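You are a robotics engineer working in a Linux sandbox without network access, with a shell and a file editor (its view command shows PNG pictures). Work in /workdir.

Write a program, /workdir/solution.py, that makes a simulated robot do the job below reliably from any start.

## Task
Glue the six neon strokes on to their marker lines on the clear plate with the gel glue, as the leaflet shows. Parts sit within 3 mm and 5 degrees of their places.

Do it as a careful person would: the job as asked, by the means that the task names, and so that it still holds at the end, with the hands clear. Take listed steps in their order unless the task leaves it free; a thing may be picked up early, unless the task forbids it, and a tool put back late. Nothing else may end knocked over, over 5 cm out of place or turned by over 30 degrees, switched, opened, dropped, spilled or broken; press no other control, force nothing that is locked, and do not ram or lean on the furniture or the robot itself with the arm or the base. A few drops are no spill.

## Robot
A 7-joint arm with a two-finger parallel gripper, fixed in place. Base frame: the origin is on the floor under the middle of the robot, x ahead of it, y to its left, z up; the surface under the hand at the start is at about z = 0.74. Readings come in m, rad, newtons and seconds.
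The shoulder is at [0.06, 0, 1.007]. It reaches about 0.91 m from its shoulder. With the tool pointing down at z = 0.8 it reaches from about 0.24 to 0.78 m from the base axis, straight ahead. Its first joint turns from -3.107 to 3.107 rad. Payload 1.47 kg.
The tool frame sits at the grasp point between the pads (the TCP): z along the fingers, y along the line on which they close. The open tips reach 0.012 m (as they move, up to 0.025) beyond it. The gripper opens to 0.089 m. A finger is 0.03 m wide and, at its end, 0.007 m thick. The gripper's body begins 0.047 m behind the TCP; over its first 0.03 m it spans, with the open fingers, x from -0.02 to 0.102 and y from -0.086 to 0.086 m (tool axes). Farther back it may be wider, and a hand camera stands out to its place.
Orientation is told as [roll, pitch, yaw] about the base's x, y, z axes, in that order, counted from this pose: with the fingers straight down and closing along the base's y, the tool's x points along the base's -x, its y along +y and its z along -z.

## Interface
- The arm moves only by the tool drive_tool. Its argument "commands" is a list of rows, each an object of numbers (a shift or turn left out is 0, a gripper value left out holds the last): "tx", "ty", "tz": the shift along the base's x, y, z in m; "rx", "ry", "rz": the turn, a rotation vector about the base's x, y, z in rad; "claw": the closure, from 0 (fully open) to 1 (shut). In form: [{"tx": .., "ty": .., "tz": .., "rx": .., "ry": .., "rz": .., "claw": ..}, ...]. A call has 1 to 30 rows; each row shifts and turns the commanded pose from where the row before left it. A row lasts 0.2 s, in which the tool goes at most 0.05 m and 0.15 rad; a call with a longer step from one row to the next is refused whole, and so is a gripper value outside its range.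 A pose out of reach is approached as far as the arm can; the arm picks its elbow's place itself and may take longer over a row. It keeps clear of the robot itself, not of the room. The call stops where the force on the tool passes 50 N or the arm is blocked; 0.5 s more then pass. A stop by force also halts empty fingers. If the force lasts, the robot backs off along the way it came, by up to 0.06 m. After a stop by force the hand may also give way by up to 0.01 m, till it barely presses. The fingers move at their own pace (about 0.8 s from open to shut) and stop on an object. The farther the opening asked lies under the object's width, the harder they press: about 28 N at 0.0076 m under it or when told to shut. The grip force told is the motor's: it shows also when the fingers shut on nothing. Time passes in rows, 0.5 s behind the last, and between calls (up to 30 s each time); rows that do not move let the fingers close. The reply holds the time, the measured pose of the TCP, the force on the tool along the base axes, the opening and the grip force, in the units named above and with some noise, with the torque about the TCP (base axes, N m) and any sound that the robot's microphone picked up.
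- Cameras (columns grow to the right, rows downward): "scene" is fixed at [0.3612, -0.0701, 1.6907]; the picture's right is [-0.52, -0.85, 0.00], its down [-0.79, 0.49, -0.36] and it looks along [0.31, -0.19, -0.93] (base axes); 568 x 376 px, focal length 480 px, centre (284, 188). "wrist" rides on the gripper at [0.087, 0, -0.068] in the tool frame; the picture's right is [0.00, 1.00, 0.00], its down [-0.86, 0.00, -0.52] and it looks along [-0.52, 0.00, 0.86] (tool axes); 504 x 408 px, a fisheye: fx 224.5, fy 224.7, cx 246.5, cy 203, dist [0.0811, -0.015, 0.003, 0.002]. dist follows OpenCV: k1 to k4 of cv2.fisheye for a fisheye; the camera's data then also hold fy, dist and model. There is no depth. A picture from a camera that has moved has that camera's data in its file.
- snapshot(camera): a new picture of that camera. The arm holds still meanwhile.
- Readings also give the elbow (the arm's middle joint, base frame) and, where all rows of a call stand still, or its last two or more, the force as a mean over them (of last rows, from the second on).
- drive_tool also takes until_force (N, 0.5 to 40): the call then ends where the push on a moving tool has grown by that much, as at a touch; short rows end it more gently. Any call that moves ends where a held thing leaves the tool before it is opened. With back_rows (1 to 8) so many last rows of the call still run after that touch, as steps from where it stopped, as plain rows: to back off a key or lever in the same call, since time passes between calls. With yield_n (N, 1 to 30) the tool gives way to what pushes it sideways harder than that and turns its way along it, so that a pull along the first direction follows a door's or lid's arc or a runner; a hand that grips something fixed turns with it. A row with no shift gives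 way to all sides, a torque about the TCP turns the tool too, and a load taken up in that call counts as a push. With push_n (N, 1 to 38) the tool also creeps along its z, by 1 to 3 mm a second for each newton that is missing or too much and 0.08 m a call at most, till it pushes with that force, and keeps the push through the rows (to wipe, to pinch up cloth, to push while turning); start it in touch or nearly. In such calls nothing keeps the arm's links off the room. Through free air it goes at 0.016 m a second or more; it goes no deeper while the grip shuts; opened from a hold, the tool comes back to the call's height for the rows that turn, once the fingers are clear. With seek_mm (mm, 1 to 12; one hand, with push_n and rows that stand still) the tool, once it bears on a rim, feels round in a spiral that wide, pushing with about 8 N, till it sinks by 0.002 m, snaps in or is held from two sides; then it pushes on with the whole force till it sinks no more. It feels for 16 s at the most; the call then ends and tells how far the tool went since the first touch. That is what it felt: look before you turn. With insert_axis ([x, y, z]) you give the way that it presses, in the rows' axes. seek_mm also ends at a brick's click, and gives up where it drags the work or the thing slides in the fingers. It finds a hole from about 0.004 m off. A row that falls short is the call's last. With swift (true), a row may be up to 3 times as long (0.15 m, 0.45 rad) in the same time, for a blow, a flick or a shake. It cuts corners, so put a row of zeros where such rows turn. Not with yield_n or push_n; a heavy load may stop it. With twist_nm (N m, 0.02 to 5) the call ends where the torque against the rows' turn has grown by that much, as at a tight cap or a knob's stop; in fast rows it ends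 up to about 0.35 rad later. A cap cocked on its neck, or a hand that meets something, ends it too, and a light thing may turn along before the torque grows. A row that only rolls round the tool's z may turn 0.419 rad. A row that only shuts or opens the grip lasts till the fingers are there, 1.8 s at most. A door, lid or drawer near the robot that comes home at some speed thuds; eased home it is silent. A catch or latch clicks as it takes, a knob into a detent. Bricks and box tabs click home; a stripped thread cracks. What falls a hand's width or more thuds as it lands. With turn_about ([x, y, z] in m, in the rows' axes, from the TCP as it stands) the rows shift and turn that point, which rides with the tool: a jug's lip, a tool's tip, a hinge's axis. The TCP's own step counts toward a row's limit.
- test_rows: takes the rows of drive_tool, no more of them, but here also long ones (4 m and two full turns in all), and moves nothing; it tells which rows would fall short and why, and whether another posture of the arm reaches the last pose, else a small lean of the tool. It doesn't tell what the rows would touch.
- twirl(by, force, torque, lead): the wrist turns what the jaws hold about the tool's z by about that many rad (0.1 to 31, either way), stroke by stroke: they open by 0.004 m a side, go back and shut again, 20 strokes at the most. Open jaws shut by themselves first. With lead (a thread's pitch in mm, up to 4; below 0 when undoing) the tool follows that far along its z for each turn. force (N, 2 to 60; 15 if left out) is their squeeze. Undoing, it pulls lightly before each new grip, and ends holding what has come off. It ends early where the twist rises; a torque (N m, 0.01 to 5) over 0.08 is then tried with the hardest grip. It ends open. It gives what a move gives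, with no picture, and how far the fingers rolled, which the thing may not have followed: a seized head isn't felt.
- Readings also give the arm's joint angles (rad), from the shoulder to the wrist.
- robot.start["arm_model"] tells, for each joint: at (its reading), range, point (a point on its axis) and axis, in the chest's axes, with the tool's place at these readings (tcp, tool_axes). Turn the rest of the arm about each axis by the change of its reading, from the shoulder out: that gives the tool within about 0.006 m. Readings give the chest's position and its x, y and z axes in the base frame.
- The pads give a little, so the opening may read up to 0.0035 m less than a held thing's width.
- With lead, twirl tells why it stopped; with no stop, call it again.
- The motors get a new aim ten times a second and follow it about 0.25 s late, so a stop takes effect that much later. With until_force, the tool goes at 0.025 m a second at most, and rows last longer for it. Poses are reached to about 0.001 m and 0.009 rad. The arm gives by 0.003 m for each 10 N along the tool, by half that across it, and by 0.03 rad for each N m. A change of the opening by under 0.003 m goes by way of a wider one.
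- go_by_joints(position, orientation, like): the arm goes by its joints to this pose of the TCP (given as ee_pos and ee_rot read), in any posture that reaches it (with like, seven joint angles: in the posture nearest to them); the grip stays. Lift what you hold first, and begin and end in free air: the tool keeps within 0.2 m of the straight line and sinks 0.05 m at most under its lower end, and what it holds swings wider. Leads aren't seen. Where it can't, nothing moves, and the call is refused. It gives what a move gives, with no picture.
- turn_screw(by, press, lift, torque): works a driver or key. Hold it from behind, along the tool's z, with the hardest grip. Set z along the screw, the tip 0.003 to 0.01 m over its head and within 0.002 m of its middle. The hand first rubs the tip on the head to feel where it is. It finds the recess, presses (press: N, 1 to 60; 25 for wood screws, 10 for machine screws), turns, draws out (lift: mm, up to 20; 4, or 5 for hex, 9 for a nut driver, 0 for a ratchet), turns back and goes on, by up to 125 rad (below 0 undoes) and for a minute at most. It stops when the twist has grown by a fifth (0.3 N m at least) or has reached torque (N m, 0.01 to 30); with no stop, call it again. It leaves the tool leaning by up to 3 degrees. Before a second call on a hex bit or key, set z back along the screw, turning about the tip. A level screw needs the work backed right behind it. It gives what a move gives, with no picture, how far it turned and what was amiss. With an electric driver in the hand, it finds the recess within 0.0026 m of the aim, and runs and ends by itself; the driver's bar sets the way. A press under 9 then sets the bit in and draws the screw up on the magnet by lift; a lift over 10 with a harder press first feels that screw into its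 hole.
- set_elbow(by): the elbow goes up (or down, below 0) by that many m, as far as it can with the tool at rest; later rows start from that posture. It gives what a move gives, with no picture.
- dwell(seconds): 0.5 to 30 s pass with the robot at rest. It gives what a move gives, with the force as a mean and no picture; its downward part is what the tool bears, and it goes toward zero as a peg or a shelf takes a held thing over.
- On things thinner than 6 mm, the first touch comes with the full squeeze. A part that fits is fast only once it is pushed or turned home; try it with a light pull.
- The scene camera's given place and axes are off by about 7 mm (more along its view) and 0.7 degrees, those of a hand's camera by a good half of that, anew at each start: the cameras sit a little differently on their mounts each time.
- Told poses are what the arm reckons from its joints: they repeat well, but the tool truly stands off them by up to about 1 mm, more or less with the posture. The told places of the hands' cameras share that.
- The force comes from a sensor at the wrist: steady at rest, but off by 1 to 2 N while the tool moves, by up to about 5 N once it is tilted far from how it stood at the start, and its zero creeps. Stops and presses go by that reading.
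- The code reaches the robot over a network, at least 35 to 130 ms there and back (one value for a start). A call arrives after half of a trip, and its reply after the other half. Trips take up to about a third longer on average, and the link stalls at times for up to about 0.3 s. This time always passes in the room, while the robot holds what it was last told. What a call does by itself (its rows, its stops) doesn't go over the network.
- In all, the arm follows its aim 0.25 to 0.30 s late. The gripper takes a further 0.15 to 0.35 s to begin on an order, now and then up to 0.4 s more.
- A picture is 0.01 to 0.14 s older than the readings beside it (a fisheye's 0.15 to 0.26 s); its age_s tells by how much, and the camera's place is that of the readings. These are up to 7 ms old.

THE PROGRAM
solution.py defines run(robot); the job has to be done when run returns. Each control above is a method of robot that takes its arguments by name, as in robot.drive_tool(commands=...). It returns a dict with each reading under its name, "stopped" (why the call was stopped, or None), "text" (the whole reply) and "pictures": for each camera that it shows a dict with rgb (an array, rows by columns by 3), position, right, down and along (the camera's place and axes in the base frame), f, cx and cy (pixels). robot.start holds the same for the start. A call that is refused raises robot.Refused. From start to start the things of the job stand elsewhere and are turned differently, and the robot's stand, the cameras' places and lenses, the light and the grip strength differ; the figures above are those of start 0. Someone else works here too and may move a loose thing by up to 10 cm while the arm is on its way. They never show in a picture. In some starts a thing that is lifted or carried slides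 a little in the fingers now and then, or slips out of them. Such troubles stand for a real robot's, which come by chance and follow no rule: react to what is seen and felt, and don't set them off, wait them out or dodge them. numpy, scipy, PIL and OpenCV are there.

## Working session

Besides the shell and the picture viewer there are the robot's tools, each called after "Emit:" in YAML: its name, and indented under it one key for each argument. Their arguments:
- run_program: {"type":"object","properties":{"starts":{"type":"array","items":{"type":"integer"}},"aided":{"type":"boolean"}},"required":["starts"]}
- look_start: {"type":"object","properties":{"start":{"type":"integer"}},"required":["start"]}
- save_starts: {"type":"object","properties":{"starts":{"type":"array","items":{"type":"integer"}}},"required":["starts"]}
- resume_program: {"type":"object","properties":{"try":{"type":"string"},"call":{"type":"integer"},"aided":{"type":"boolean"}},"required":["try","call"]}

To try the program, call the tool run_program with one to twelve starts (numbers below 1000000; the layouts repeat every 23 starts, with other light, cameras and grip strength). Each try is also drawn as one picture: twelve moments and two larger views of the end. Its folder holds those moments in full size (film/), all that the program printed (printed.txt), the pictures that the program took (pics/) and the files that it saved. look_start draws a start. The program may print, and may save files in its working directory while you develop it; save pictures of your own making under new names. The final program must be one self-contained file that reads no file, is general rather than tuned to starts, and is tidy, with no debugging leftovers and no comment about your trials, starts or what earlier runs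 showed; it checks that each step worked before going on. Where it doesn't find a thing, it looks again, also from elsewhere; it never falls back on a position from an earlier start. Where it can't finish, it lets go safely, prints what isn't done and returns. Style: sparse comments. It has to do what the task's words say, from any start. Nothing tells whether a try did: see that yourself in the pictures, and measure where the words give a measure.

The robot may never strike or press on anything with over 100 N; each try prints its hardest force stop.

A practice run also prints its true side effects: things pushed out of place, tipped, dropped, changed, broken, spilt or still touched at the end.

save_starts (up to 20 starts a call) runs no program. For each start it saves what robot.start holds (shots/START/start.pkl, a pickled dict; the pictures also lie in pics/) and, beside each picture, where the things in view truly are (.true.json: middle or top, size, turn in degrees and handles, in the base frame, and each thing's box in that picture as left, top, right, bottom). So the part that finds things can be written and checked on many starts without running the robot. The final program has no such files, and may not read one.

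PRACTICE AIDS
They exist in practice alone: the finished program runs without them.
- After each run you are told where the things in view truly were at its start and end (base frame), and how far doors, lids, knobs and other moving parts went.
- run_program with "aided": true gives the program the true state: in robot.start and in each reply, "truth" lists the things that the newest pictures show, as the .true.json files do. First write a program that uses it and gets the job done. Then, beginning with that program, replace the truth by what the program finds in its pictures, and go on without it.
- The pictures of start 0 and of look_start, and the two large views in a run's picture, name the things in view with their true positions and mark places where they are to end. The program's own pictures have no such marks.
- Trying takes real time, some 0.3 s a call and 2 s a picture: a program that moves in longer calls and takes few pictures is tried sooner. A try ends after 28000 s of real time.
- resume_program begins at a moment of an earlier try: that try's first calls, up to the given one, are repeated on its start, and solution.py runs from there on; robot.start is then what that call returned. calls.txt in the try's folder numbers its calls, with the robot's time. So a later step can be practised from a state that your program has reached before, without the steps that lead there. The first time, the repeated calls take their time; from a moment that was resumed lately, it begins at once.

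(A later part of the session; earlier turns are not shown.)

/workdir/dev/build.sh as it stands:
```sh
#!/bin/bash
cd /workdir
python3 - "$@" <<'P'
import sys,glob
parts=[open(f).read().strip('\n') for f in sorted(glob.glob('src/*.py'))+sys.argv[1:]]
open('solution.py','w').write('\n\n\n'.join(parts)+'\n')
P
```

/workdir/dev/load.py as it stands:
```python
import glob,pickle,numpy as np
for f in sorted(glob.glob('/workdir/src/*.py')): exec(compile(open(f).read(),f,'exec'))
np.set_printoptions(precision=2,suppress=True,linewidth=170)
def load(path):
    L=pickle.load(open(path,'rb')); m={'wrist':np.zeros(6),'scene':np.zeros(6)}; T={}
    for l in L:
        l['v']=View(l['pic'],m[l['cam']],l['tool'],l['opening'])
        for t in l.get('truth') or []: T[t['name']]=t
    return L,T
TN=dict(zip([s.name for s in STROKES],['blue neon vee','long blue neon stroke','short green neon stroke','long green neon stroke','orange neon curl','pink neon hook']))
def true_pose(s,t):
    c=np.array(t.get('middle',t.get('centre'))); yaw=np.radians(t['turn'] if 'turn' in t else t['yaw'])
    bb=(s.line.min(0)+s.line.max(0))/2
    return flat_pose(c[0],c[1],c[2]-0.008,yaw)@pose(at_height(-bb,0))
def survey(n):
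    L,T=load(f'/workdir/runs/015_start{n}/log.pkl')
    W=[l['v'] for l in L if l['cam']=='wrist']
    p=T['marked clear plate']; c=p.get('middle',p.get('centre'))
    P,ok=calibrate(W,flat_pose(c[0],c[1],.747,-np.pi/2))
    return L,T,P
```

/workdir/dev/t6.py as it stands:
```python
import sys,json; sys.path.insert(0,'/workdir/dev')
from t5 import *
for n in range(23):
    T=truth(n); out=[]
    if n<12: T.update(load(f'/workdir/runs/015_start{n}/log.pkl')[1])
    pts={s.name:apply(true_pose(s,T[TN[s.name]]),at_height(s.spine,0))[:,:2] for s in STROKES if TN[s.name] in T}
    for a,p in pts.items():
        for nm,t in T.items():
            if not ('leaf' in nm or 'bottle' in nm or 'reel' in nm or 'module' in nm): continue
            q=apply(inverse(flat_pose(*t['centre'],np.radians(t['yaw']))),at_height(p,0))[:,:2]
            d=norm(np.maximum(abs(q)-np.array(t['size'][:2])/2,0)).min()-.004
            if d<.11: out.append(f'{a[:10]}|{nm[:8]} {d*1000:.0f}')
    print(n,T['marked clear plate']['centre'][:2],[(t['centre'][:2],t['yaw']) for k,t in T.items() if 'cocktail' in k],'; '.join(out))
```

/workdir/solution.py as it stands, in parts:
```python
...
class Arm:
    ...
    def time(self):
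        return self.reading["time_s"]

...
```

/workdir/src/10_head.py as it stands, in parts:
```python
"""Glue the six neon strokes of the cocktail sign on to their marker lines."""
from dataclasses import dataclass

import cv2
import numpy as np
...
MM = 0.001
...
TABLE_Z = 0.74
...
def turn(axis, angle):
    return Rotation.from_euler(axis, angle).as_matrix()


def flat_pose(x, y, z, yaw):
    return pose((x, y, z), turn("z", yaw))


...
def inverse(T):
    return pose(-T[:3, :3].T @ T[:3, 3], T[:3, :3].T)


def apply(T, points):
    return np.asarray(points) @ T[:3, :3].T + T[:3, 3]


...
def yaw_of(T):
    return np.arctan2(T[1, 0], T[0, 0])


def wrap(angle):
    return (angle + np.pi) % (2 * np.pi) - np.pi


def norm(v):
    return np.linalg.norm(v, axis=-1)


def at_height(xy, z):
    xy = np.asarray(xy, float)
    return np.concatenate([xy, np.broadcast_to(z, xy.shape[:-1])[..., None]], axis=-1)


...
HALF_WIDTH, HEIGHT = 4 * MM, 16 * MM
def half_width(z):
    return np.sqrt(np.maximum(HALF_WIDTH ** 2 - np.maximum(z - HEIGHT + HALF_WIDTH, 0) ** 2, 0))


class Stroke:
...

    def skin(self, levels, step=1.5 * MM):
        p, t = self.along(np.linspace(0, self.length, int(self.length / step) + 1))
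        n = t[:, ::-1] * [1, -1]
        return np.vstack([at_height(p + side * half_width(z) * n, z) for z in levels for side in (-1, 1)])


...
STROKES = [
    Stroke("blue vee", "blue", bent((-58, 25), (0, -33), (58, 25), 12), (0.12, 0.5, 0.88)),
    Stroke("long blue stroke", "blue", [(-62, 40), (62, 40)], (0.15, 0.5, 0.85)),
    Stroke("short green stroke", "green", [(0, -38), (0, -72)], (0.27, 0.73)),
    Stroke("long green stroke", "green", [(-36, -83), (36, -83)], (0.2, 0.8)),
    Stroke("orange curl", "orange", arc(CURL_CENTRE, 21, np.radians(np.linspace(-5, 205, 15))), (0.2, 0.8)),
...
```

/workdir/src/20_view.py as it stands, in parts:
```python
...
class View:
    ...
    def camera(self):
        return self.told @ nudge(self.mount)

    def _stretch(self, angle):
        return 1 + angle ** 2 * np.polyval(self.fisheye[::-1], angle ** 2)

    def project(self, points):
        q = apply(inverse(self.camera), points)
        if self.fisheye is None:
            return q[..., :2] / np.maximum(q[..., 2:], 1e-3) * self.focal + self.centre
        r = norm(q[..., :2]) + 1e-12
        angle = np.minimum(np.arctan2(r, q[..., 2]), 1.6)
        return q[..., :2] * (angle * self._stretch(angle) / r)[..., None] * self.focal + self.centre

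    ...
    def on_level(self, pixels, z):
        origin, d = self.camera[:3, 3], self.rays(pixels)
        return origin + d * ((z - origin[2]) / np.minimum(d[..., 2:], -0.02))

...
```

View /tmp/a.png

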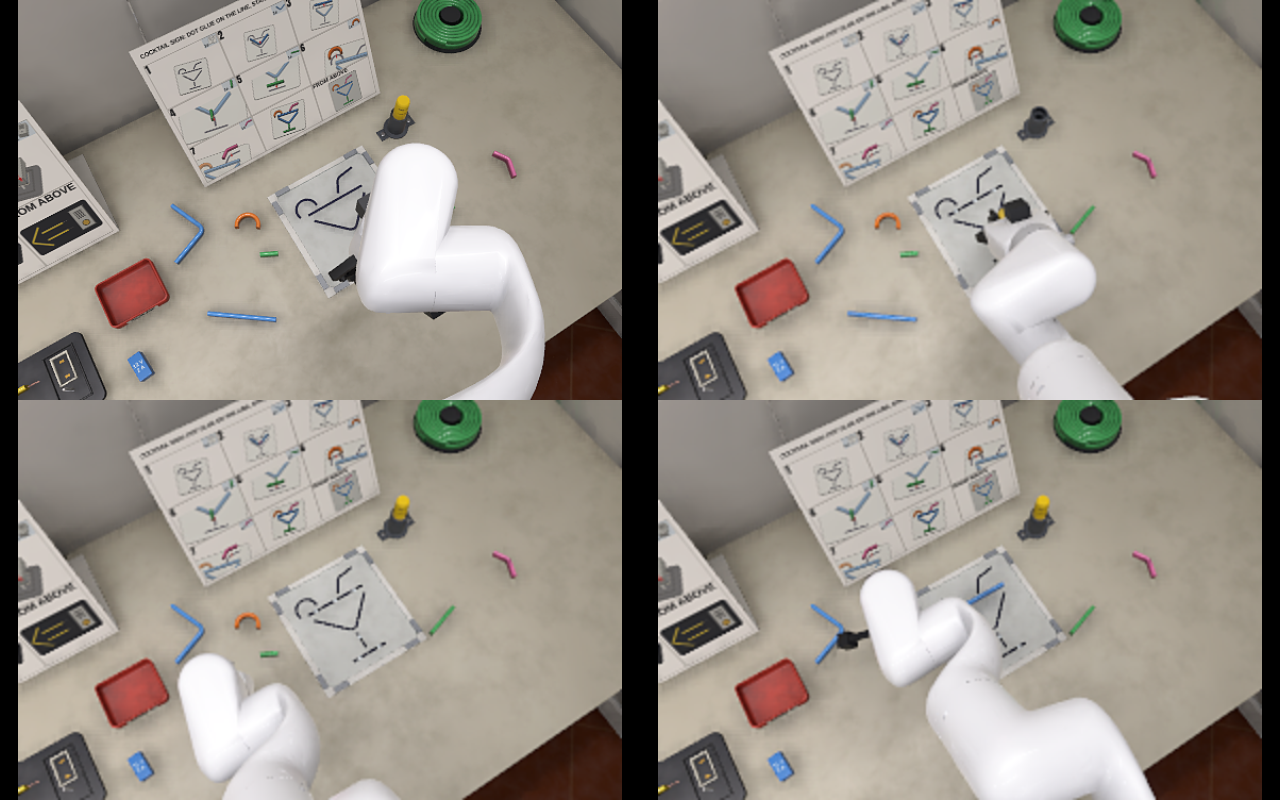

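Emit:
run_program:
  starts: [12,13,14,15,16,17,18,19,20,21,22]
  aided: true

```text
start 12: the program ran to its end; ended at 43 s after 28 calls; force stops 0; side effects: none; picture: runs/016_start12/film.png
truly, at the start (base frame, m): blue neon vee middle [0.683, 0.136, 0.748], turned 75.0 degrees; long blue neon stroke middle [0.461, -0.125, 0.748], turned -56.0 degrees; short green neon stroke middle [0.463, -0.198, 0.748], turned -91.0 degrees; long green neon stroke middle [0.682, -0.431, 0.748], turned -176.0 degrees; orange neon curl middle [0.497, 0.078, 0.748], turned 51.0 degrees; pink neon hook middle [0.591, -0.409, 0.748], turned -142.0 degrees; marked clear plate middle [0.67, -0.13, 0.745], turned -90.0 degrees; new module middle [0.62, 0.325, 0.749], turned -84.0 degrees
truly, at the end (base frame, m): blue neon vee middle [0.683, 0.136, 0.748], turned 75.0 degrees; long blue neon stroke middle [0.461, -0.125, 0.748], turned -56.0 degrees; short green neon stroke middle [0.463, -0.198, 0.748], turned -91.0 degrees; long green neon stroke middle [0.682, -0.431, 0.748], turned -176.0 degrees; orange neon curl middle [0.497, 0.078, 0.748], turned 51.0 degrees; pink neon hook middle [0.591, -0.409, 0.748], turned -142.0 degrees; gel glue bottle middle [0.785, -0.325, 0.8], turned -90.0 degrees; marked clear plate middle [0.67, -0.13, 0.745], turned -90.0 degrees; cocktail sign leaflet middle [0.955, -0.2, 0.873], turned -88.0 degrees; green neon reel middle [0.945, -0.575, 0.758], turned -84.0 degrees
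[0.95 0.91]
[-0.077, -0.082, -0.127, 2.035, -0.01, 1.19, 2.747]
True [ 0.6714 -0.1289  0.7458] -89.97 [ 1.5 -1.1  7.6 -0.3 -0.  -4.2] 0.223950219
[-0.864, 0.859, 0.646, 0.836, -0.478, 1.559, -2.658]

start 13: the program ran to its end; ended at 44 s after 28 calls; force stops 0; side effects: none; picture: runs/016_start13/film.png
truly, at the start (base frame, m): blue neon vee middle [0.502, 0.131, 0.748], turned -166.0 degrees; long blue neon stroke middle [0.334, -0.067, 0.748], turned 22.0 degrees; short green neon stroke middle [0.727, -0.283, 0.748], turned -148.0 degrees; long green neon stroke middle [0.499, -0.398, 0.748], turned 27.0 degrees; orange neon curl middle [0.59, -0.015, 0.748], turned -38.0 degrees; pink neon hook middle [0.371, -0.22, 0.748], turned -85.0 degrees; new module middle [0.52, 0.275, 0.749], turned -84.0 degrees; scrap tray middle [0.645, 0.235, 0.752], turned -90.0 degrees
truly, at the end (base frame, m): blue neon vee middle [0.502, 0.131, 0.748], turned -166.0 degrees; long blue neon stroke middle [0.334, -0.067, 0.748], turned 22.0 degrees; short green neon stroke middle [0.727, -0.283, 0.748], turned -148.0 degrees; long green neon stroke middle [0.499, -0.398, 0.748], turned 27.0 degrees; orange neon curl middle [0.59, -0.015, 0.748], turned -38.0 degrees; pink neon hook middle [0.371, -0.22, 0.748], turned -85.0 degrees; gel glue bottle middle [0.685, -0.375, 0.8], turned -90.0 degrees; marked clear plate middle [0.57, -0.18, 0.745], turned -90.0 degrees; green neon reel middle [0.845, -0.625, 0.758], turned -84.0 degrees; cocktail sign leaflet middle [0.869, -0.18, 0.873], turned -90.0 degrees
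[0.96 0.85]
[-0.262, -0.089, -0.068, 2.044, -0.01, 1.185, 2.749]
True [ 0.5715 -0.1789  0.7466] -89.89 [ 2.7 -2.6  1.3 -5.1 -6.2 -0.8] 0.20310961999999988
[-0.953, 0.766, 0.438, 0.93, -0.293, 1.497, -2.724]

start 14: the program ran to its end; ended at 44 s after 28 calls; force stops 0; side effects: none; picture: runs/016_start14/film.png
truly, at the start (base frame, m): blue neon vee middle [0.407, 0.291, 0.748], turned 88.0 degrees; long blue neon stroke middle [0.398, 0.042, 0.748], turned 82.0 degrees; short green neon stroke middle [0.707, -0.201, 0.748], turned -97.0 degrees; long green neon stroke middle [0.365, -0.069, 0.748], turned -159.0 degrees; orange neon curl middle [0.626, 0.303, 0.748], turned -160.0 degrees; pink neon hook middle [0.473, -0.101, 0.748], turned -157.0 degrees; marked clear plate middle [0.57, 0.07, 0.745], turned -90.0 degrees; gel glue bottle middle [0.685, -0.125, 0.8], turned -90.0 degrees; cocktail sign leaflet middle [0.839, 0.055, 0.873], turned -95.0 degrees
truly, at the end (base frame, m): blue neon vee middle [0.407, 0.291, 0.748], turned 88.0 degrees; long blue neon stroke middle [0.398, 0.042, 0.748], turned 82.0 degrees; short green neon stroke middle [0.707, -0.201, 0.748], turned -97.0 degrees; long green neon stroke middle [0.365, -0.069, 0.748], turned -159.0 degrees; orange neon curl middle [0.626, 0.303, 0.748], turned -160.0 degrees; pink neon hook middle [0.473, -0.101, 0.748], turned -157.0 degrees; gel glue bottle middle [0.685, -0.125, 0.8], turned -90.0 degrees; marked clear plate middle [0.57, 0.07, 0.745], turned -90.0 degrees; cocktail sign leaflet middle [0.839, 0.055, 0.873], turned -95.0 degrees; green neon reel middle [0.845, -0.375, 0.758], turned -84.0 degrees
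[0.59 0.95]
[0.166, -0.089, -0.038, 2.044, -0.003, 1.182, 2.744]
True [0.5687 0.0702 0.7446] -89.52 [  2.8  -1.    4.3 -10.2  11.4 -13.2] 0.19460553000000003
[-0.522, 0.175, 0.161, 1.778, -0.024, 1.197, -2.824]

start 15: the program ran to its end; ended at 40 s after 28 calls; force stops 0; side effects: none; picture: runs/016_start15/film.png
truly, at the start (base frame, m): blue neon vee middle [0.58, 0.011, 0.748], turned -151.0 degrees; long blue neon stroke middle [0.472, -0.031, 0.748], turned 89.0 degrees; short green neon stroke middle [0.387, -0.46, 0.748], turned 60.0 degrees; long green neon stroke middle [0.424, -0.327, 0.748], turned -54.0 degrees; orange neon curl middle [0.71, -0.057, 0.748], turned -55.0 degrees; pink neon hook middle [0.589, -0.487, 0.748], turned 115.0 degrees; marked clear plate middle [0.57, -0.23, 0.745], turned -90.0 degrees
truly, at the end (base frame, m): blue neon vee middle [0.58, 0.011, 0.748], turned -151.0 degrees; long blue neon stroke middle [0.472, -0.031, 0.748], turned 89.0 degrees; short green neon stroke middle [0.387, -0.46, 0.748], turned 60.0 degrees; long green neon stroke middle [0.424, -0.327, 0.748], turned -54.0 degrees; orange neon curl middle [0.71, -0.057, 0.748], turned -55.0 degrees; pink neon hook middle [0.589, -0.487, 0.748], turned 115.0 degrees; gel glue bottle middle [0.685, -0.425, 0.8], turned -90.0 degrees; marked clear plate middle [0.57, -0.23, 0.745], turned -90.0 degrees; cocktail sign leaflet middle [0.867, -0.238, 0.873], turned -89.0 degrees; green neon reel middle [0.845, -0.675, 0.758], turned -84.0 degrees
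[0.95 0.95]
[-0.726, -0.087, 0.293, 2.039, 0.026, 1.187, 2.721]
True [ 0.5688 -0.2305  0.7453] -90.57 [ 2.4 -1.4  3.  -7.9 -5.6  8.2] 0.20742958999999994
[-1.133, 0.918, 0.843, 0.808, -0.634, 1.607, -2.615]

start 16: the program ran to its end; ended at 43 s after 28 calls; force stops 0; side effects: none; picture: runs/016_start16/film.png
truly, at the start (base frame, m): blue neon vee middle [0.736, 0.151, 0.748], turned -158.0 degrees; long blue neon stroke middle [0.454, 0.142, 0.748], turned -1.0 degrees; short green neon stroke middle [0.439, -0.168, 0.748], turned -162.0 degrees; long green neon stroke middle [0.411, 0.006, 0.748], turned 150.0 degrees; orange neon curl middle [0.778, 0.044, 0.748], turned 73.0 degrees; pink neon hook middle [0.634, -0.392, 0.748], turned -124.0 degrees; new module middle [0.57, 0.375, 0.749], turned -84.0 degrees; scrap tray middle [0.695, 0.335, 0.752], turned -90.0 degrees; arrow sign board middle [0.62, 0.565, 0.763], turned -90.0 degrees
truly, at the end (base frame, m): blue neon vee middle [0.736, 0.151, 0.748], turned -158.0 degrees; long blue neon stroke middle [0.454, 0.142, 0.748], turned -1.0 degrees; short green neon stroke middle [0.439, -0.168, 0.748], turned -162.0 degrees; long green neon stroke middle [0.411, 0.006, 0.748], turned 150.0 degrees; orange neon curl middle [0.778, 0.044, 0.748], turned 73.0 degrees; pink neon hook middle [0.634, -0.392, 0.748], turned -124.0 degrees; gel glue bottle middle [0.735, -0.275, 0.8], turned -90.0 degrees; marked clear plate middle [0.62, -0.08, 0.745], turned -90.0 degrees; green neon reel middle [0.895, -0.525, 0.758], turned -84.0 degrees; cocktail sign leaflet middle [0.919, -0.08, 0.873], turned -90.0 degrees
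[0.93 0.89]
[-0.11, -0.087, -0.037, 2.042, -0.002, 1.187, 2.744]
True [ 0.6205 -0.0801  0.7454] -89.76 [ 4.  -3.9  8.9  2.2  7.8 -5. ] 0.20859499000000004
[-0.916, 0.686, 0.6, 1.121, -0.375, 1.44, -2.658]

start 17: the program ran to its end; ended at 37 s after 28 calls; force stops 0; side effects: none; picture: runs/016_start17/film.png
truly, at the start (base frame, m): blue neon vee middle [0.531, 0.087, 0.748], turned 92.0 degrees; long blue neon stroke middle [0.398, 0.098, 0.748], turned 3.0 degrees; short green neon stroke middle [0.403, -0.115, 0.748], turned -160.0 degrees; long green neon stroke middle [0.722, -0.206, 0.748], turned -28.0 degrees; orange neon curl middle [0.726, 0.131, 0.748], turned 142.0 degrees; pink neon hook middle [0.573, -0.341, 0.748], turned 19.0 degrees; gel glue bottle middle [0.685, -0.325, 0.8], turned -90.0 degrees; marked clear plate middle [0.57, -0.13, 0.745], turned -90.0 degrees
truly, at the end (base frame, m): blue neon vee middle [0.531, 0.087, 0.748], turned 92.0 degrees; long blue neon stroke middle [0.398, 0.098, 0.748], turned 3.0 degrees; short green neon stroke middle [0.403, -0.115, 0.748], turned -160.0 degrees; long green neon stroke middle [0.722, -0.206, 0.748], turned -28.0 degrees; orange neon curl middle [0.726, 0.131, 0.748], turned 142.0 degrees; pink neon hook middle [0.573, -0.341, 0.748], turned 19.0 degrees; gel glue bottle middle [0.685, -0.325, 0.8], turned -90.0 degrees; marked clear plate middle [0.57, -0.13, 0.745], turned -90.0 degrees; green neon reel middle [0.845, -0.575, 0.758], turned -84.0 degrees; cocktail sign leaflet middle [0.869, -0.13, 0.873], turned -90.0 degrees
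[0.94 0.56]
[-0.281, -0.084, 0.021, 2.039, 0.002, 1.187, 2.744]
True [ 0.57   -0.1285  0.7453] -90.38 [-0.6 -2.2 -3.8  3.8 -6.8 -1.7] 0.19705412
[-0.881, 0.574, 0.314, 1.222, -0.171, 1.375, -2.751]

start 18: the program ran to its end; ended at 42 s after 28 calls; force stops 0; side effects: none; picture: runs/016_start18/film.png
truly, at the start (base frame, m): blue neon vee middle [0.65, 0.049, 0.748], turned -108.0 degrees; long blue neon stroke middle [0.469, 0.044, 0.748], turned -118.0 degrees; short green neon stroke middle [0.589, -0.379, 0.748], turned 125.0 degrees; long green neon stroke middle [0.474, -0.384, 0.748], turned -85.0 degrees; orange neon curl middle [0.755, -0.013, 0.748], turned 118.0 degrees; pink neon hook middle [0.666, -0.448, 0.748], turned 122.0 degrees; marked clear plate middle [0.62, -0.18, 0.745], turned -90.0 degrees; gel glue bottle middle [0.735, -0.375, 0.8], turned -90.0 degrees
truly, at the end (base frame, m): blue neon vee middle [0.65, 0.049, 0.748], turned -108.0 degrees; long blue neon stroke middle [0.469, 0.044, 0.748], turned -118.0 degrees; short green neon stroke middle [0.589, -0.379, 0.748], turned 125.0 degrees; long green neon stroke middle [0.474, -0.384, 0.748], turned -85.0 degrees; orange neon curl middle [0.755, -0.013, 0.748], turned 118.0 degrees; pink neon hook middle [0.666, -0.448, 0.748], turned 122.0 degrees; gel glue bottle middle [0.735, -0.375, 0.8], turned -90.0 degrees; marked clear plate middle [0.62, -0.18, 0.745], turned -90.0 degrees; cocktail sign leaflet middle [0.918, -0.199, 0.873], turned -89.0 degrees; green neon reel middle [0.895, -0.625, 0.758], turned -84.0 degrees
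[0.85 0.94]
[-0.464, -0.086, 0.148, 2.039, 0.012, 1.187, 2.733]
True [ 0.6211 -0.1814  0.7469] -90.63 [-1.6  0.8  7.5  5.3 -1.8  4.8] 0.18990510000000005
[-1.002, 0.923, 0.813, 0.777, -0.62, 1.618, -2.627]

start 19: the program ran to its end; ended at 43 s after 28 calls; force stops 0; side effects: none; picture: runs/016_start19/film.png
truly, at the start (base frame, m): blue neon vee middle [0.596, 0.108, 0.748], turned 22.0 degrees; long blue neon stroke middle [0.311, -0.08, 0.748], turned 101.0 degrees; short green neon stroke middle [0.561, -0.32, 0.748], turned 170.0 degrees; long green neon stroke middle [0.335, -0.286, 0.748], turned -49.0 degrees; orange neon curl middle [0.754, 0.116, 0.748], turned 170.0 degrees; pink neon hook middle [0.732, -0.111, 0.748], turned -95.0 degrees; marked clear plate middle [0.57, -0.13, 0.745], turned -90.0 degrees; new module middle [0.52, 0.325, 0.749], turned -84.0 degrees; scrap tray middle [0.645, 0.285, 0.752], turned -90.0 degrees
truly, at the end (base frame, m): blue neon vee middle [0.596, 0.108, 0.748], turned 22.0 degrees; long blue neon stroke middle [0.311, -0.08, 0.748], turned 101.0 degrees; short green neon stroke middle [0.561, -0.32, 0.748], turned 170.0 degrees; long green neon stroke middle [0.335, -0.286, 0.748], turned -49.0 degrees; orange neon curl middle [0.754, 0.116, 0.748], turned 170.0 degrees; pink neon hook middle [0.732, -0.111, 0.748], turned -95.0 degrees; gel glue bottle middle [0.685, -0.325, 0.8], turned -90.0 degrees; marked clear plate middle [0.57, -0.13, 0.745], turned -90.0 degrees; green neon reel middle [0.845, -0.575, 0.758], turned -84.0 degrees; cocktail sign leaflet middle [0.871, -0.163, 0.873], turned -90.0 degrees
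[0.95 0.95]
[-0.215, -0.084, -0.033, 2.04, -0.007, 1.185, 2.747]
True [ 0.5709 -0.1287  0.746 ] -90.07 [ 1.2 -3.5  5.1  0.1 -1.1  2.3] 0.18891605999999994
[-0.932, 0.574, 0.387, 1.237, -0.208, 1.361, -2.731]

start 20: the program ran to its end; ended at 44 s after 28 calls; force stops 0; side effects: none; picture: runs/016_start20/film.png
truly, at the start (base frame, m): blue neon vee middle [0.631, 0.022, 0.748], turned 83.0 degrees; long blue neon stroke middle [0.724, 0.056, 0.748], turned -69.0 degrees; short green neon stroke middle [0.327, -0.438, 0.748], turned -1.0 degrees; long green neon stroke middle [0.609, -0.393, 0.748], turned -167.0 degrees; orange neon curl middle [0.534, -0.045, 0.748], turned -122.0 degrees; pink neon hook middle [0.529, -0.496, 0.748], turned 159.0 degrees; new module middle [0.52, 0.225, 0.749], turned -84.0 degrees; marked clear plate middle [0.57, -0.23, 0.745], turned -90.0 degrees; scrap tray middle [0.645, 0.185, 0.752], turned -90.0 degrees
truly, at the end (base frame, m): blue neon vee middle [0.631, 0.022, 0.748], turned 83.0 degrees; long blue neon stroke middle [0.724, 0.056, 0.748], turned -69.0 degrees; short green neon stroke middle [0.327, -0.438, 0.748], turned -1.0 degrees; long green neon stroke middle [0.609, -0.393, 0.748], turned -167.0 degrees; orange neon curl middle [0.534, -0.045, 0.748], turned -122.0 degrees; pink neon hook middle [0.529, -0.496, 0.748], turned 159.0 degrees; gel glue bottle middle [0.685, -0.425, 0.8], turned -90.0 degrees; marked clear plate middle [0.57, -0.23, 0.745], turned -90.0 degrees; green neon reel middle [0.845, -0.675, 0.758], turned -84.0 degrees; cocktail sign leaflet middle [0.869, -0.23, 0.873], turned -90.0 degrees
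[0.94 0.93]
[-0.569, -0.087, 0.145, 2.044, 0.014, 1.183, 2.733]
True [ 0.5702 -0.2285  0.7452] -89.78 [ 2.1  2.  -2.9  6.7 -3.4 -5.7] 0.19818658999999994
[-1.101, 0.911, 0.787, 0.794, -0.595, 1.606, -2.632]

start 21: the program ran to its end; ended at 39 s after 28 calls; force stops 0; side effects: none; picture: runs/016_start21/film.png
truly, at the start (base frame, m): blue neon vee middle [0.579, 0.237, 0.748], turned -96.0 degrees; long blue neon stroke middle [0.45, 0.166, 0.748], turned 26.0 degrees; short green neon stroke middle [0.432, 0.041, 0.748], turned 39.0 degrees; long green neon stroke middle [0.569, -0.314, 0.748], turned -55.0 degrees; orange neon curl middle [0.782, 0.261, 0.748], turned 119.0 degrees; pink neon hook middle [0.476, -0.317, 0.748], turned 6.0 degrees; marked clear plate middle [0.57, -0.03, 0.745], turned -90.0 degrees; gel glue bottle middle [0.685, -0.225, 0.8], turned -90.0 degrees; cocktail sign leaflet middle [0.841, -0.087, 0.873], turned -90.0 degrees
truly, at the end (base frame, m): blue neon vee middle [0.579, 0.237, 0.748], turned -96.0 degrees; long blue neon stroke middle [0.45, 0.166, 0.748], turned 26.0 degrees; short green neon stroke middle [0.432, 0.041, 0.748], turned 39.0 degrees; long green neon stroke middle [0.569, -0.314, 0.748], turned -55.0 degrees; pink neon hook middle [0.476, -0.317, 0.748], turned 6.0 degrees; gel glue bottle middle [0.685, -0.225, 0.8], turned -90.0 degrees; marked clear plate middle [0.57, -0.03, 0.745], turned -90.0 degrees; cocktail sign leaflet middle [0.841, -0.087, 0.873], turned -90.0 degrees; green neon reel middle [0.845, -0.475, 0.758], turned -84.0 degrees
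[0.72 0.93]
[-0.073, -0.082, 0.03, 2.037, 0.003, 1.189, 2.742]
True [ 0.5698 -0.0289  0.7457] -89.63 [-2.2 -2.1 10.4 -3.8 -0.5 -7.3] 0.19262296999999995
[-0.723, 0.33, 0.227, 1.569, -0.077, 1.251, -2.8]

start 22: the program ran to its end; ended at 38 s after 28 calls; force stops 0; side effects: none; picture: runs/016_start22/film.png
truly, at the start (base frame, m): blue neon vee middle [0.579, 0.155, 0.748], turned 165.0 degrees; long blue neon stroke middle [0.413, 0.058, 0.748], turned -26.0 degrees; short green neon stroke middle [0.516, -0.355, 0.748], turned 13.0 degrees; long green neon stroke middle [0.417, -0.296, 0.748], turned -159.0 degrees; orange neon curl middle [0.592, 0.05, 0.748], turned -37.0 degrees; pink neon hook middle [0.595, -0.357, 0.748], turned -111.0 degrees; marked clear plate middle [0.57, -0.13, 0.745], turned -90.0 degrees; gel glue bottle middle [0.685, -0.325, 0.8], turned -90.0 degrees; cocktail sign leaflet middle [0.838, -0.045, 0.873], turned -97.0 degrees
truly, at the end (base frame, m): blue neon vee middle [0.579, 0.155, 0.748], turned 165.0 degrees; long blue neon stroke middle [0.413, 0.058, 0.748], turned -26.0 degrees; short green neon stroke middle [0.516, -0.355, 0.748], turned 13.0 degrees; long green neon stroke middle [0.417, -0.296, 0.748], turned -159.0 degrees; orange neon curl middle [0.592, 0.05, 0.748], turned -37.0 degrees; pink neon hook middle [0.595, -0.357, 0.748], turned -111.0 degrees; gel glue bottle middle [0.685, -0.325, 0.8], turned -90.0 degrees; marked clear plate middle [0.57, -0.13, 0.745], turned -90.0 degrees; green neon reel middle [0.845, -0.575, 0.758], turned -84.0 degrees
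[0.46 0.94]
[-0.257, -0.084, 0.005, 2.039, 0.002, 1.189, 2.742]
True [ 0.569  -0.1293  0.7464] -89.79 [-1.9 -1.4  8.4 -6.1  4.7 -2.4] 0.19889044
[-0.895, 0.576, 0.335, 1.22, -0.183, 1.377, -2.751]
```

```bash
cd /workdir; sed -i "s#load(f'/workdir/runs/015_start{n}/log.pkl')#load(glob.glob(f'/workdir/runs/01[56]_start{n}/log.pkl')[0])#" dev/load.py
sed -i "s#    if n<12: T.update(load(f'/workdir/runs/015_start{n}/log.pkl')\[1\])#    T.update(load(glob.glob(f'/workdir/runs/01[56]_start{n}/log.pkl')[0])[1])#" dev/t6.py; python3 dev/t6.py | tail -11
cat > src/30_strokes.py <<'E'
# ---------------------------------------------------------------- finding strokes

TINTS = {"blue": (-0.45, 0.65), "green": (-0.62, -0.08), "pink": (0.52, 0.1), "orange": (0.5, -0.8),
         "yellow": (0.13, -1.3)}
LEVELS = np.array([0, 3, 6, 9, 12, 13.2, 14.3, 15.2, 15.8]) * MM


def colour_mask(view, colour):
    tint = np.array(TINTS[colour])
    along, across = (view.chroma @ w / (tint @ tint) for w in (tint, tint[::-1] * [1, -1]))
    return ((along > 0.42) & (np.abs(across) < 0.1 + 0.22 * along)).astype(np.uint8)


@dataclass
class Patch:
    """Pixels of one colour. Outline pixels next to something dark may not be the thing's own edge."""
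    view: View
    inside: np.ndarray
    outline: np.ndarray
    doubtful: np.ndarray


def patches(view, colour, least=12):
    mask = cv2.morphologyEx(colour_mask(view, colour), cv2.MORPH_CLOSE, np.ones((3, 3), np.uint8))
    near_dark = cv2.dilate(((view.shade < 0.3) & (mask == 0)).astype(np.uint8), np.ones((5, 5), np.uint8),
                           borderValue=1)
    for contour in cv2.findContours(mask, cv2.RETR_EXTERNAL, cv2.CHAIN_APPROX_NONE)[0]:
        if cv2.contourArea(contour) >= least:
            filled = cv2.drawContours(np.zeros_like(mask), [contour], 0, 1, cv2.FILLED)
            p = contour[:, 0]
            way = (np.roll(p, -2, 0) - np.roll(p, 2, 0))[:, ::-1] * [-1, 1]
            yield Patch(view, np.argwhere(filled)[:, ::-1], p + 0.5 * way / (norm(way)[:, None] + 1e-6),
                        near_dark[p[:, 1], p[:, 0]] > 0)


def ray_gaps(stroke, T, origin, rays):
    """How far rays pass from a stroke at pose T; below 0 where they meet it."""
    origin, d = apply(inverse(T), origin), rays @ T[:3, :3]
    sink = np.maximum(-d[:, 2:], 0.05)
    hits = origin[:2] + d[:, None, :2] * ((origin[2] - LEVELS) / sink)[..., None]
    aside, beyond = stroke.offsets(hits)
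    return np.maximum(aside - half_width(LEVELS), beyond).min(1)


def outline_fit(stroke, view, pixels, doubtful, place, prior):
    """Fit place(x), the stroke's pose, to outline pixels; prior holds the spread of each x."""
    every = len(pixels) // 250 + 1
    origin, rays, doubtful = view.camera[:3, 3], view.rays(pixels[::every]), doubtful[::every]

    def misfit(x):
        gaps = ray_gaps(stroke, place(x), origin, rays) / MM
        return np.r_[np.where(doubtful, np.maximum(gaps, 0), gaps), x / prior]

    return place(least_squares(misfit, np.zeros(len(prior)), loss="soft_l1", f_scale=0.5, x_scale=prior,
                               xtol=1e-3, ftol=1e-3, max_nfev=25).x)


def silhouette(stroke, T, view):
    canvas = np.zeros(view.size[::-1], np.uint8)
    p, t = stroke.along(np.linspace(0, stroke.length, int(stroke.length / (4 * MM)) + 2))
    levels = LEVELS[[0, 4, 6, 8]]
    ring = np.stack([at_height(p + side * half_width(z) * t[:, ::-1] * [1, -1], z)
                     for z in levels for side in (-1, 1)], axis=1)
    ring = np.int32(np.clip(view.project(apply(T, ring)), -999, 1999) * 16)
    for a, b in zip(ring, ring[1:]):
        cv2.fillConvexPoly(canvas, cv2.convexHull(np.vstack([a, b])), 1, shift=4)
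    return canvas > 0


def agreement(stroke, T, view, inside):
    """Overlap, 0 to 1, of these pixels with the lit part of the stroke's silhouette."""
    model = silhouette(stroke, T, view)
    shared = model[inside[:, 1], inside[:, 0]].sum()
    model[inside[:, 1], inside[:, 0]] = False
    missing = (model & (view.shade > 0.3)).sum() + 0.3 * (model & (view.shade <= 0.3)).sum()
    return shared / (len(inside) + missing)


def match_patch(stroke, patch, z):
    """The best pose of a stroke standing at height z for this patch, with its agreement."""
    view = patch.view
    points = view.on_level(patch.inside[::len(patch.inside) // 200 + 1], z + 0.55 * HEIGHT)[:, :2]
    middle = points.mean(0)
    if not 0.6 < np.sqrt(points.var(0).sum() / stroke.spine.var(0).sum()) < 1.6:
        return 0.0, None
    tree, yaws = cKDTree(stroke.spine), np.radians(np.arange(0, 360, 8))
    yaw = min(yaws, key=lambda a: (tree.query((points - middle) @ turn("z", a)[:2, :2])[0] ** 2).sum())
    start = flat_pose(*middle, z, yaw)
    T = outline_fit(stroke, view, patch.outline, patch.doubtful, lambda x: start @ flat_pose(*x[:2], 0, x[2]),
                    np.array([0.02, 0.02, 0.5]))
    return agreement(stroke, T, view, patch.inside), T
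E
python3 - <<'E'
import re
p='/workdir/src/10_head.py'; s=open(p).read()
s=s.replace('''    def skin(self''','''    def offsets(self, xy):
        """How far points lie aside of the line, and beyond its ends."""
        legs = np.diff(self.line, axis=0) / np.diff(self.runs)[:, None]
        starts = self.line[:-1]
        ahead = xy @ legs.T - (starts * legs).sum(1)
        normals = legs[:, ::-1] * [1, -1]
        aside = xy @ normals.T - (starts * normals).sum(1)
        gaps = np.hypot(aside, ahead - np.clip(ahead, 0, np.diff(self.runs)))
        leg = gaps.argmin(-1)[..., None]
        gap, aside, run = (np.take_along_axis(a, leg, -1)[..., 0] for a in (gaps, aside, ahead + self.runs[:-1]))
        beyond = np.maximum(-run, run - self.length)
        return np.where(beyond > 0, np.abs(aside), gap), beyond

    def skin(self''')
s=s.replace("from dataclasses import dataclass\n","from dataclasses import dataclass\nfrom functools import cached_property\n")
open(p,'w').write(s)
p='/workdir/src/20_view.py'; s=open(p).read()
s=s.replace('''    def _stretch(''','''    @cached_property
    def shade(self):
        """Brightness, where 1 is that of the table."""
        value = cv2.GaussianBlur(self.rgb.astype(np.float32), (0, 0), 0.6).max(2)
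        return value / np.percentile(value, 75)

    @cached_property
    def chroma(self):
        """Red against green and blue against both, where 0 is the table's tint."""
        log = np.log(cv2.GaussianBlur(self.rgb.astype(np.float32), (0, 0), 0.6) + 6)
        chroma = log @ np.array([[1, -0.5], [-1, -0.5], [0, 1]], np.float32)
        return chroma - np.median(chroma[self.shade > 0.4][::7], axis=0)

    def _stretch(''')
open(p,'w').write(s)
E
cat > dev/t7.py <<'E'
import sys,time; sys.path.insert(0,'/workdir/dev')
from load import *
for n in map(int,sys.argv[1:]):
    L,T,P=survey(n); t0=time.process_time(); res={s.name:[] for s in STROKES}; bad=[]
    for i,l in enumerate(L):
        if l['cam']!='wrist': continue
        v=l['v']
        for s in STROKES:
            for p in patches(v,s.colour):
                sc,S=match_patch(s,p,TABLE_Z)
                if S is None: continue
                R=true_pose(s,T[TN[s.name]]); e=norm(S[:2,3]-R[:2,3])*1000; dy=np.degrees(wrap(yaw_of(S)-yaw_of(R)))
                if s.straight: dy=(dy+90)%180-90
                if e<12: res[s.name].append(f'{i}:{sc:.2f}/{e:.1f}/{dy:.0f}')
                elif sc>.55: bad.append(f'{i}:{s.name[:10]} {sc:.2f} {S[0,3]:.2f},{S[1,3]:.2f}')
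    print('start',n,round(time.process_time()-t0,1))
    for k,r in res.items(): print('  ',k[:11],' '.join(r))
    print('   bad',bad)
E
python3 dev/t7.py 0 1 9
```

```text
12 [0.67, -0.13] [([0.955, -0.2], -88.0)] long green|gel glue 101
13 [0.57, -0.18] [([0.869, -0.18], -90.0)] blue vee|new modu 100; short gree|gel glue 71; short gree|cocktail 32
14 [0.57, 0.07] [([0.839, 0.055], -95.0)] short gree|gel glue 57; short gree|cocktail 53; short gree|green ne 104
15 [0.57, -0.23] [([0.867, -0.238], -89.0)] orange cur|cocktail 37; pink hook|gel glue 83
16 [0.62, -0.08] [([0.919, -0.08], -90.0)] blue vee|cocktail 25; orange cur|cocktail 27; pink hook|gel glue 109
17 [0.57, -0.13] [([0.869, -0.13], -90.0)] long green|gel glue 101; long green|cocktail 15; orange cur|cocktail 45; pink hook|gel glue 75
18 [0.62, -0.18] [([0.918, -0.199], -89.0)] orange cur|cocktail 37; pink hook|gel glue 75
19 [0.57, -0.13] [([0.871, -0.163], -90.0)] short gree|gel glue 104; orange cur|cocktail 53; pink hook|cocktail 24
20 [0.57, -0.23] [([0.869, -0.23], -90.0)] long blue |cocktail 28; long green|gel glue 35
21 [0.57, -0.03] [([0.841, -0.087], -90.0)] 
22 [0.57, -0.13] [([0.838, -0.045], -97.0)] pink hook|gel glue 62
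start 0 1.0
   blue vee 0:0.74/1.7/0 1:0.80/2.8/0 2:0.71/1.2/-1 5:0.75/1.3/1 7:0.75/1.7/1
   long blue s 1:0.82/3.1/2 2:0.72/1.0/0 3:0.77/1.3/-0 5:0.85/0.6/0
   short green 0:0.57/0.6/-1 1:0.65/1.3/0 2:0.45/1.5/1 3:0.68/2.0/4 5:0.64/1.0/4 7:0.71/0.8/-0
   long green  0:0.76/1.6/-0 1:0.74/2.6/-1 3:0.78/1.7/-0 4:0.74/2.6/-0 5:0.59/1.5/-1 7:0.70/1.8/-0 8:0.85/1.4/-0
   orange curl 0:0.85/2.8/1 1:0.84/2.5/-1 2:0.83/2.5/-2 3:0.84/2.4/-1 5:0.78/1.1/-1 7:0.77/1.4/1
   pink hook 4:0.65/4.8/3 5:0.76/0.8/1 7:0.77/1.4/0 8:0.82/1.3/1
   bad ['0:blue vee 0.59 1.00,-0.29', '1:short gree 0.60 1.01,-0.84', '5:orange cur 0.64 1.08,0.62', '7:short gree 0.59 0.83,-0.72', '8:orange cur 0.60 1.14,-0.42']
start 1 1.6
   blue vee 0:0.77/0.8/-0 1:0.83/1.0/-0 2:0.74/0.4/-0 3:0.79/0.8/-0 5:0.80/0.7/-0 7:0.77/1.0/-1
   long blue s 0:0.80/1.3/-1 1:0.85/1.0/-1 2:0.73/1.4/0 5:0.73/0.9/-0 7:0.76/1.6/-0 8:0.74/2.1/-0
   short green 1:0.78/0.4/0 4:0.67/1.2/-1 5:0.71/0.8/-0
   long green  5:0.54/8.3/1 7:0.78/2.5/-0 8:0.81/1.3/-0
   orange curl 0:0.85/3.0/-1 1:0.85/3.3/0 2:0.75/4.5/-0 5:0.83/1.1/-0 7:0.80/1.8/0
   pink hook 0:0.73/1.2/-1 1:0.84/2.6/-1 3:0.78/5.0/-1 4:0.56/2.3/-1 5:0.73/3.0/-0 7:0.81/2.5/-0 8:0.78/2.2/-0
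   bad ['1:blue vee 0.55 1.14,0.62', '1:blue vee 0.57 0.93,0.56', '1:long blue  0.68 1.16,0.61', '1:long blue  0.56 1.05,0.54', '1:long blue  0.71 1.20,-0.62', '1:long blue  0.76 0.94,0.55', '2:short gree 0.77 0.54,-0.25', '3:orange cur 0.58 0.33,-0.25', '5:short gree 0.75 0.54,-0.26', '5:orange cur 0.55 1.06,0.59', '7:short gree 0.56 1.22,0.06', '7:orange cur 0.56 1.21,-0.38', '8:blue vee 0.59 0.19,-0.40', '8:orange cur 0.58 1.25,-0.25']
start 9 1.0
   blue vee 0:0.70/2.4/3 1:0.76/1.6/2 5:0.78/1.2/0 7:0.75/0.6/0
   long blue s 3:0.75/5.5/-1 5:0.76/1.2/-0 7:0.72/6.7/-2
   short green 0:0.52/1.9/3 1:0.60/2.6/-1 3:0.71/2.6/-3 4:0.46/11.1/-10 5:0.56/3.8/-9 7:0.59/3.9/-1 8:0.60/1.2/2
   long green  1:0.80/1.2/1 3:0.73/0.6/2 4:0.65/1.5/1 7:0.70/2.1/1 8:0.73/1.3/0
   orange curl 0:0.85/2.3/1 1:0.84/3.2/-0 2:0.76/2.6/2 3:0.77/2.6/-1 7:0.60/8.3/-44
   pink hook 3:0.54/10.1/129 7:0.74/3.9/-1 8:0.89/3.1/-0
   bad ['0:blue vee 0.57 0.53,0.55', '0:blue vee 0.64 0.43,0.40', '0:long blue  0.57 0.42,0.37', '0:short gree 0.83 0.61,-0.17', '3:blue vee 0.56 0.54,0.31', '3:long blue  0.61 0.56,0.30', '3:pink hook 0.67 0.07,0.50', '3:pink hook 0.63 0.07,0.55', '8:orange cur 0.57 1.06,-0.02']
```

```bash
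cd /workdir; cat >> dev/load.py <<'E'
def tile(v,s,S,extra=(),size=250,outline=None):
    px=v.project(apply(S,at_height(s.spine,0.008))); c=(px.min(0)+px.max(0))/2; h=max((px.max(0)-px.min(0)).max()/2+18,22); k=size/2/h
    M=np.array([[k,0,size/2-k*c[0]],[0,k,size/2-k*c[1]]]); im=cv2.warpAffine(v.rgb[...,::-1].copy(),M,(size,size),flags=cv2.INTER_CUBIC)
    g=np.stack(np.meshgrid(np.arange(size),np.arange(size)),-1).reshape(-1,2); g=(g-M[:,2])/k
    for X,col in [(S,(0,0,255))]+[(e,(0,255,255)) for e in extra]:
        m=(ray_gaps(s,X,v.camera[:3,3],v.rays(g))<0).reshape(size,size).astype(np.uint8)
        cv2.drawContours(im,cv2.findContours(m,cv2.RETR_LIST,cv2.CHAIN_APPROX_NONE)[0],-1,col,1)
    if outline is not None:
        for q in outline: cv2.circle(im,tuple(np.int32(q*k+M[:,2]+.5)),1,(255,255,255),-1)
    return im[::-1,::-1].copy()
def sheet(tiles,cols=6,path='/tmp/a.png'):
    while len(tiles)%cols: tiles.append(tiles[0]*0)
    cv2.imwrite(path,np.vstack([np.hstack(tiles[k:k+cols]) for k in range(0,len(tiles),cols)]))
E
cat > dev/t8.py <<'E'
import sys,time; sys.path.insert(0,'/workdir/dev')
from load import *
tiles=[]
for n in map(int,sys.argv[1:]):
    L,T,P=survey(n)
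    for s in STROKES:
        R=true_pose(s,T[TN[s.name]]); best=None
        for l in L:
            if l['cam']!='wrist': continue
            for p in patches(l['v'],s.colour):
                sc,S=match_patch(s,p,TABLE_Z)
                if S is not None and norm(S[:2,3]-R[:2,3])<.01 and (best is None or len(p.inside)>len(best[0].inside)): best=(p,sc,S)
        p,sc,S=best; t=tile(p.view,s,S,outline=p.outline); cv2.putText(t,f'{sc:.2f} {np.round((inverse(R)@S)[:2,3]*1000,1)}',(3,14),0,.5,(0,0,0)); tiles.append(t)
sheet(tiles)
E
python3 dev/t8.py 0 1 9 17
```

```text
(no output)
```

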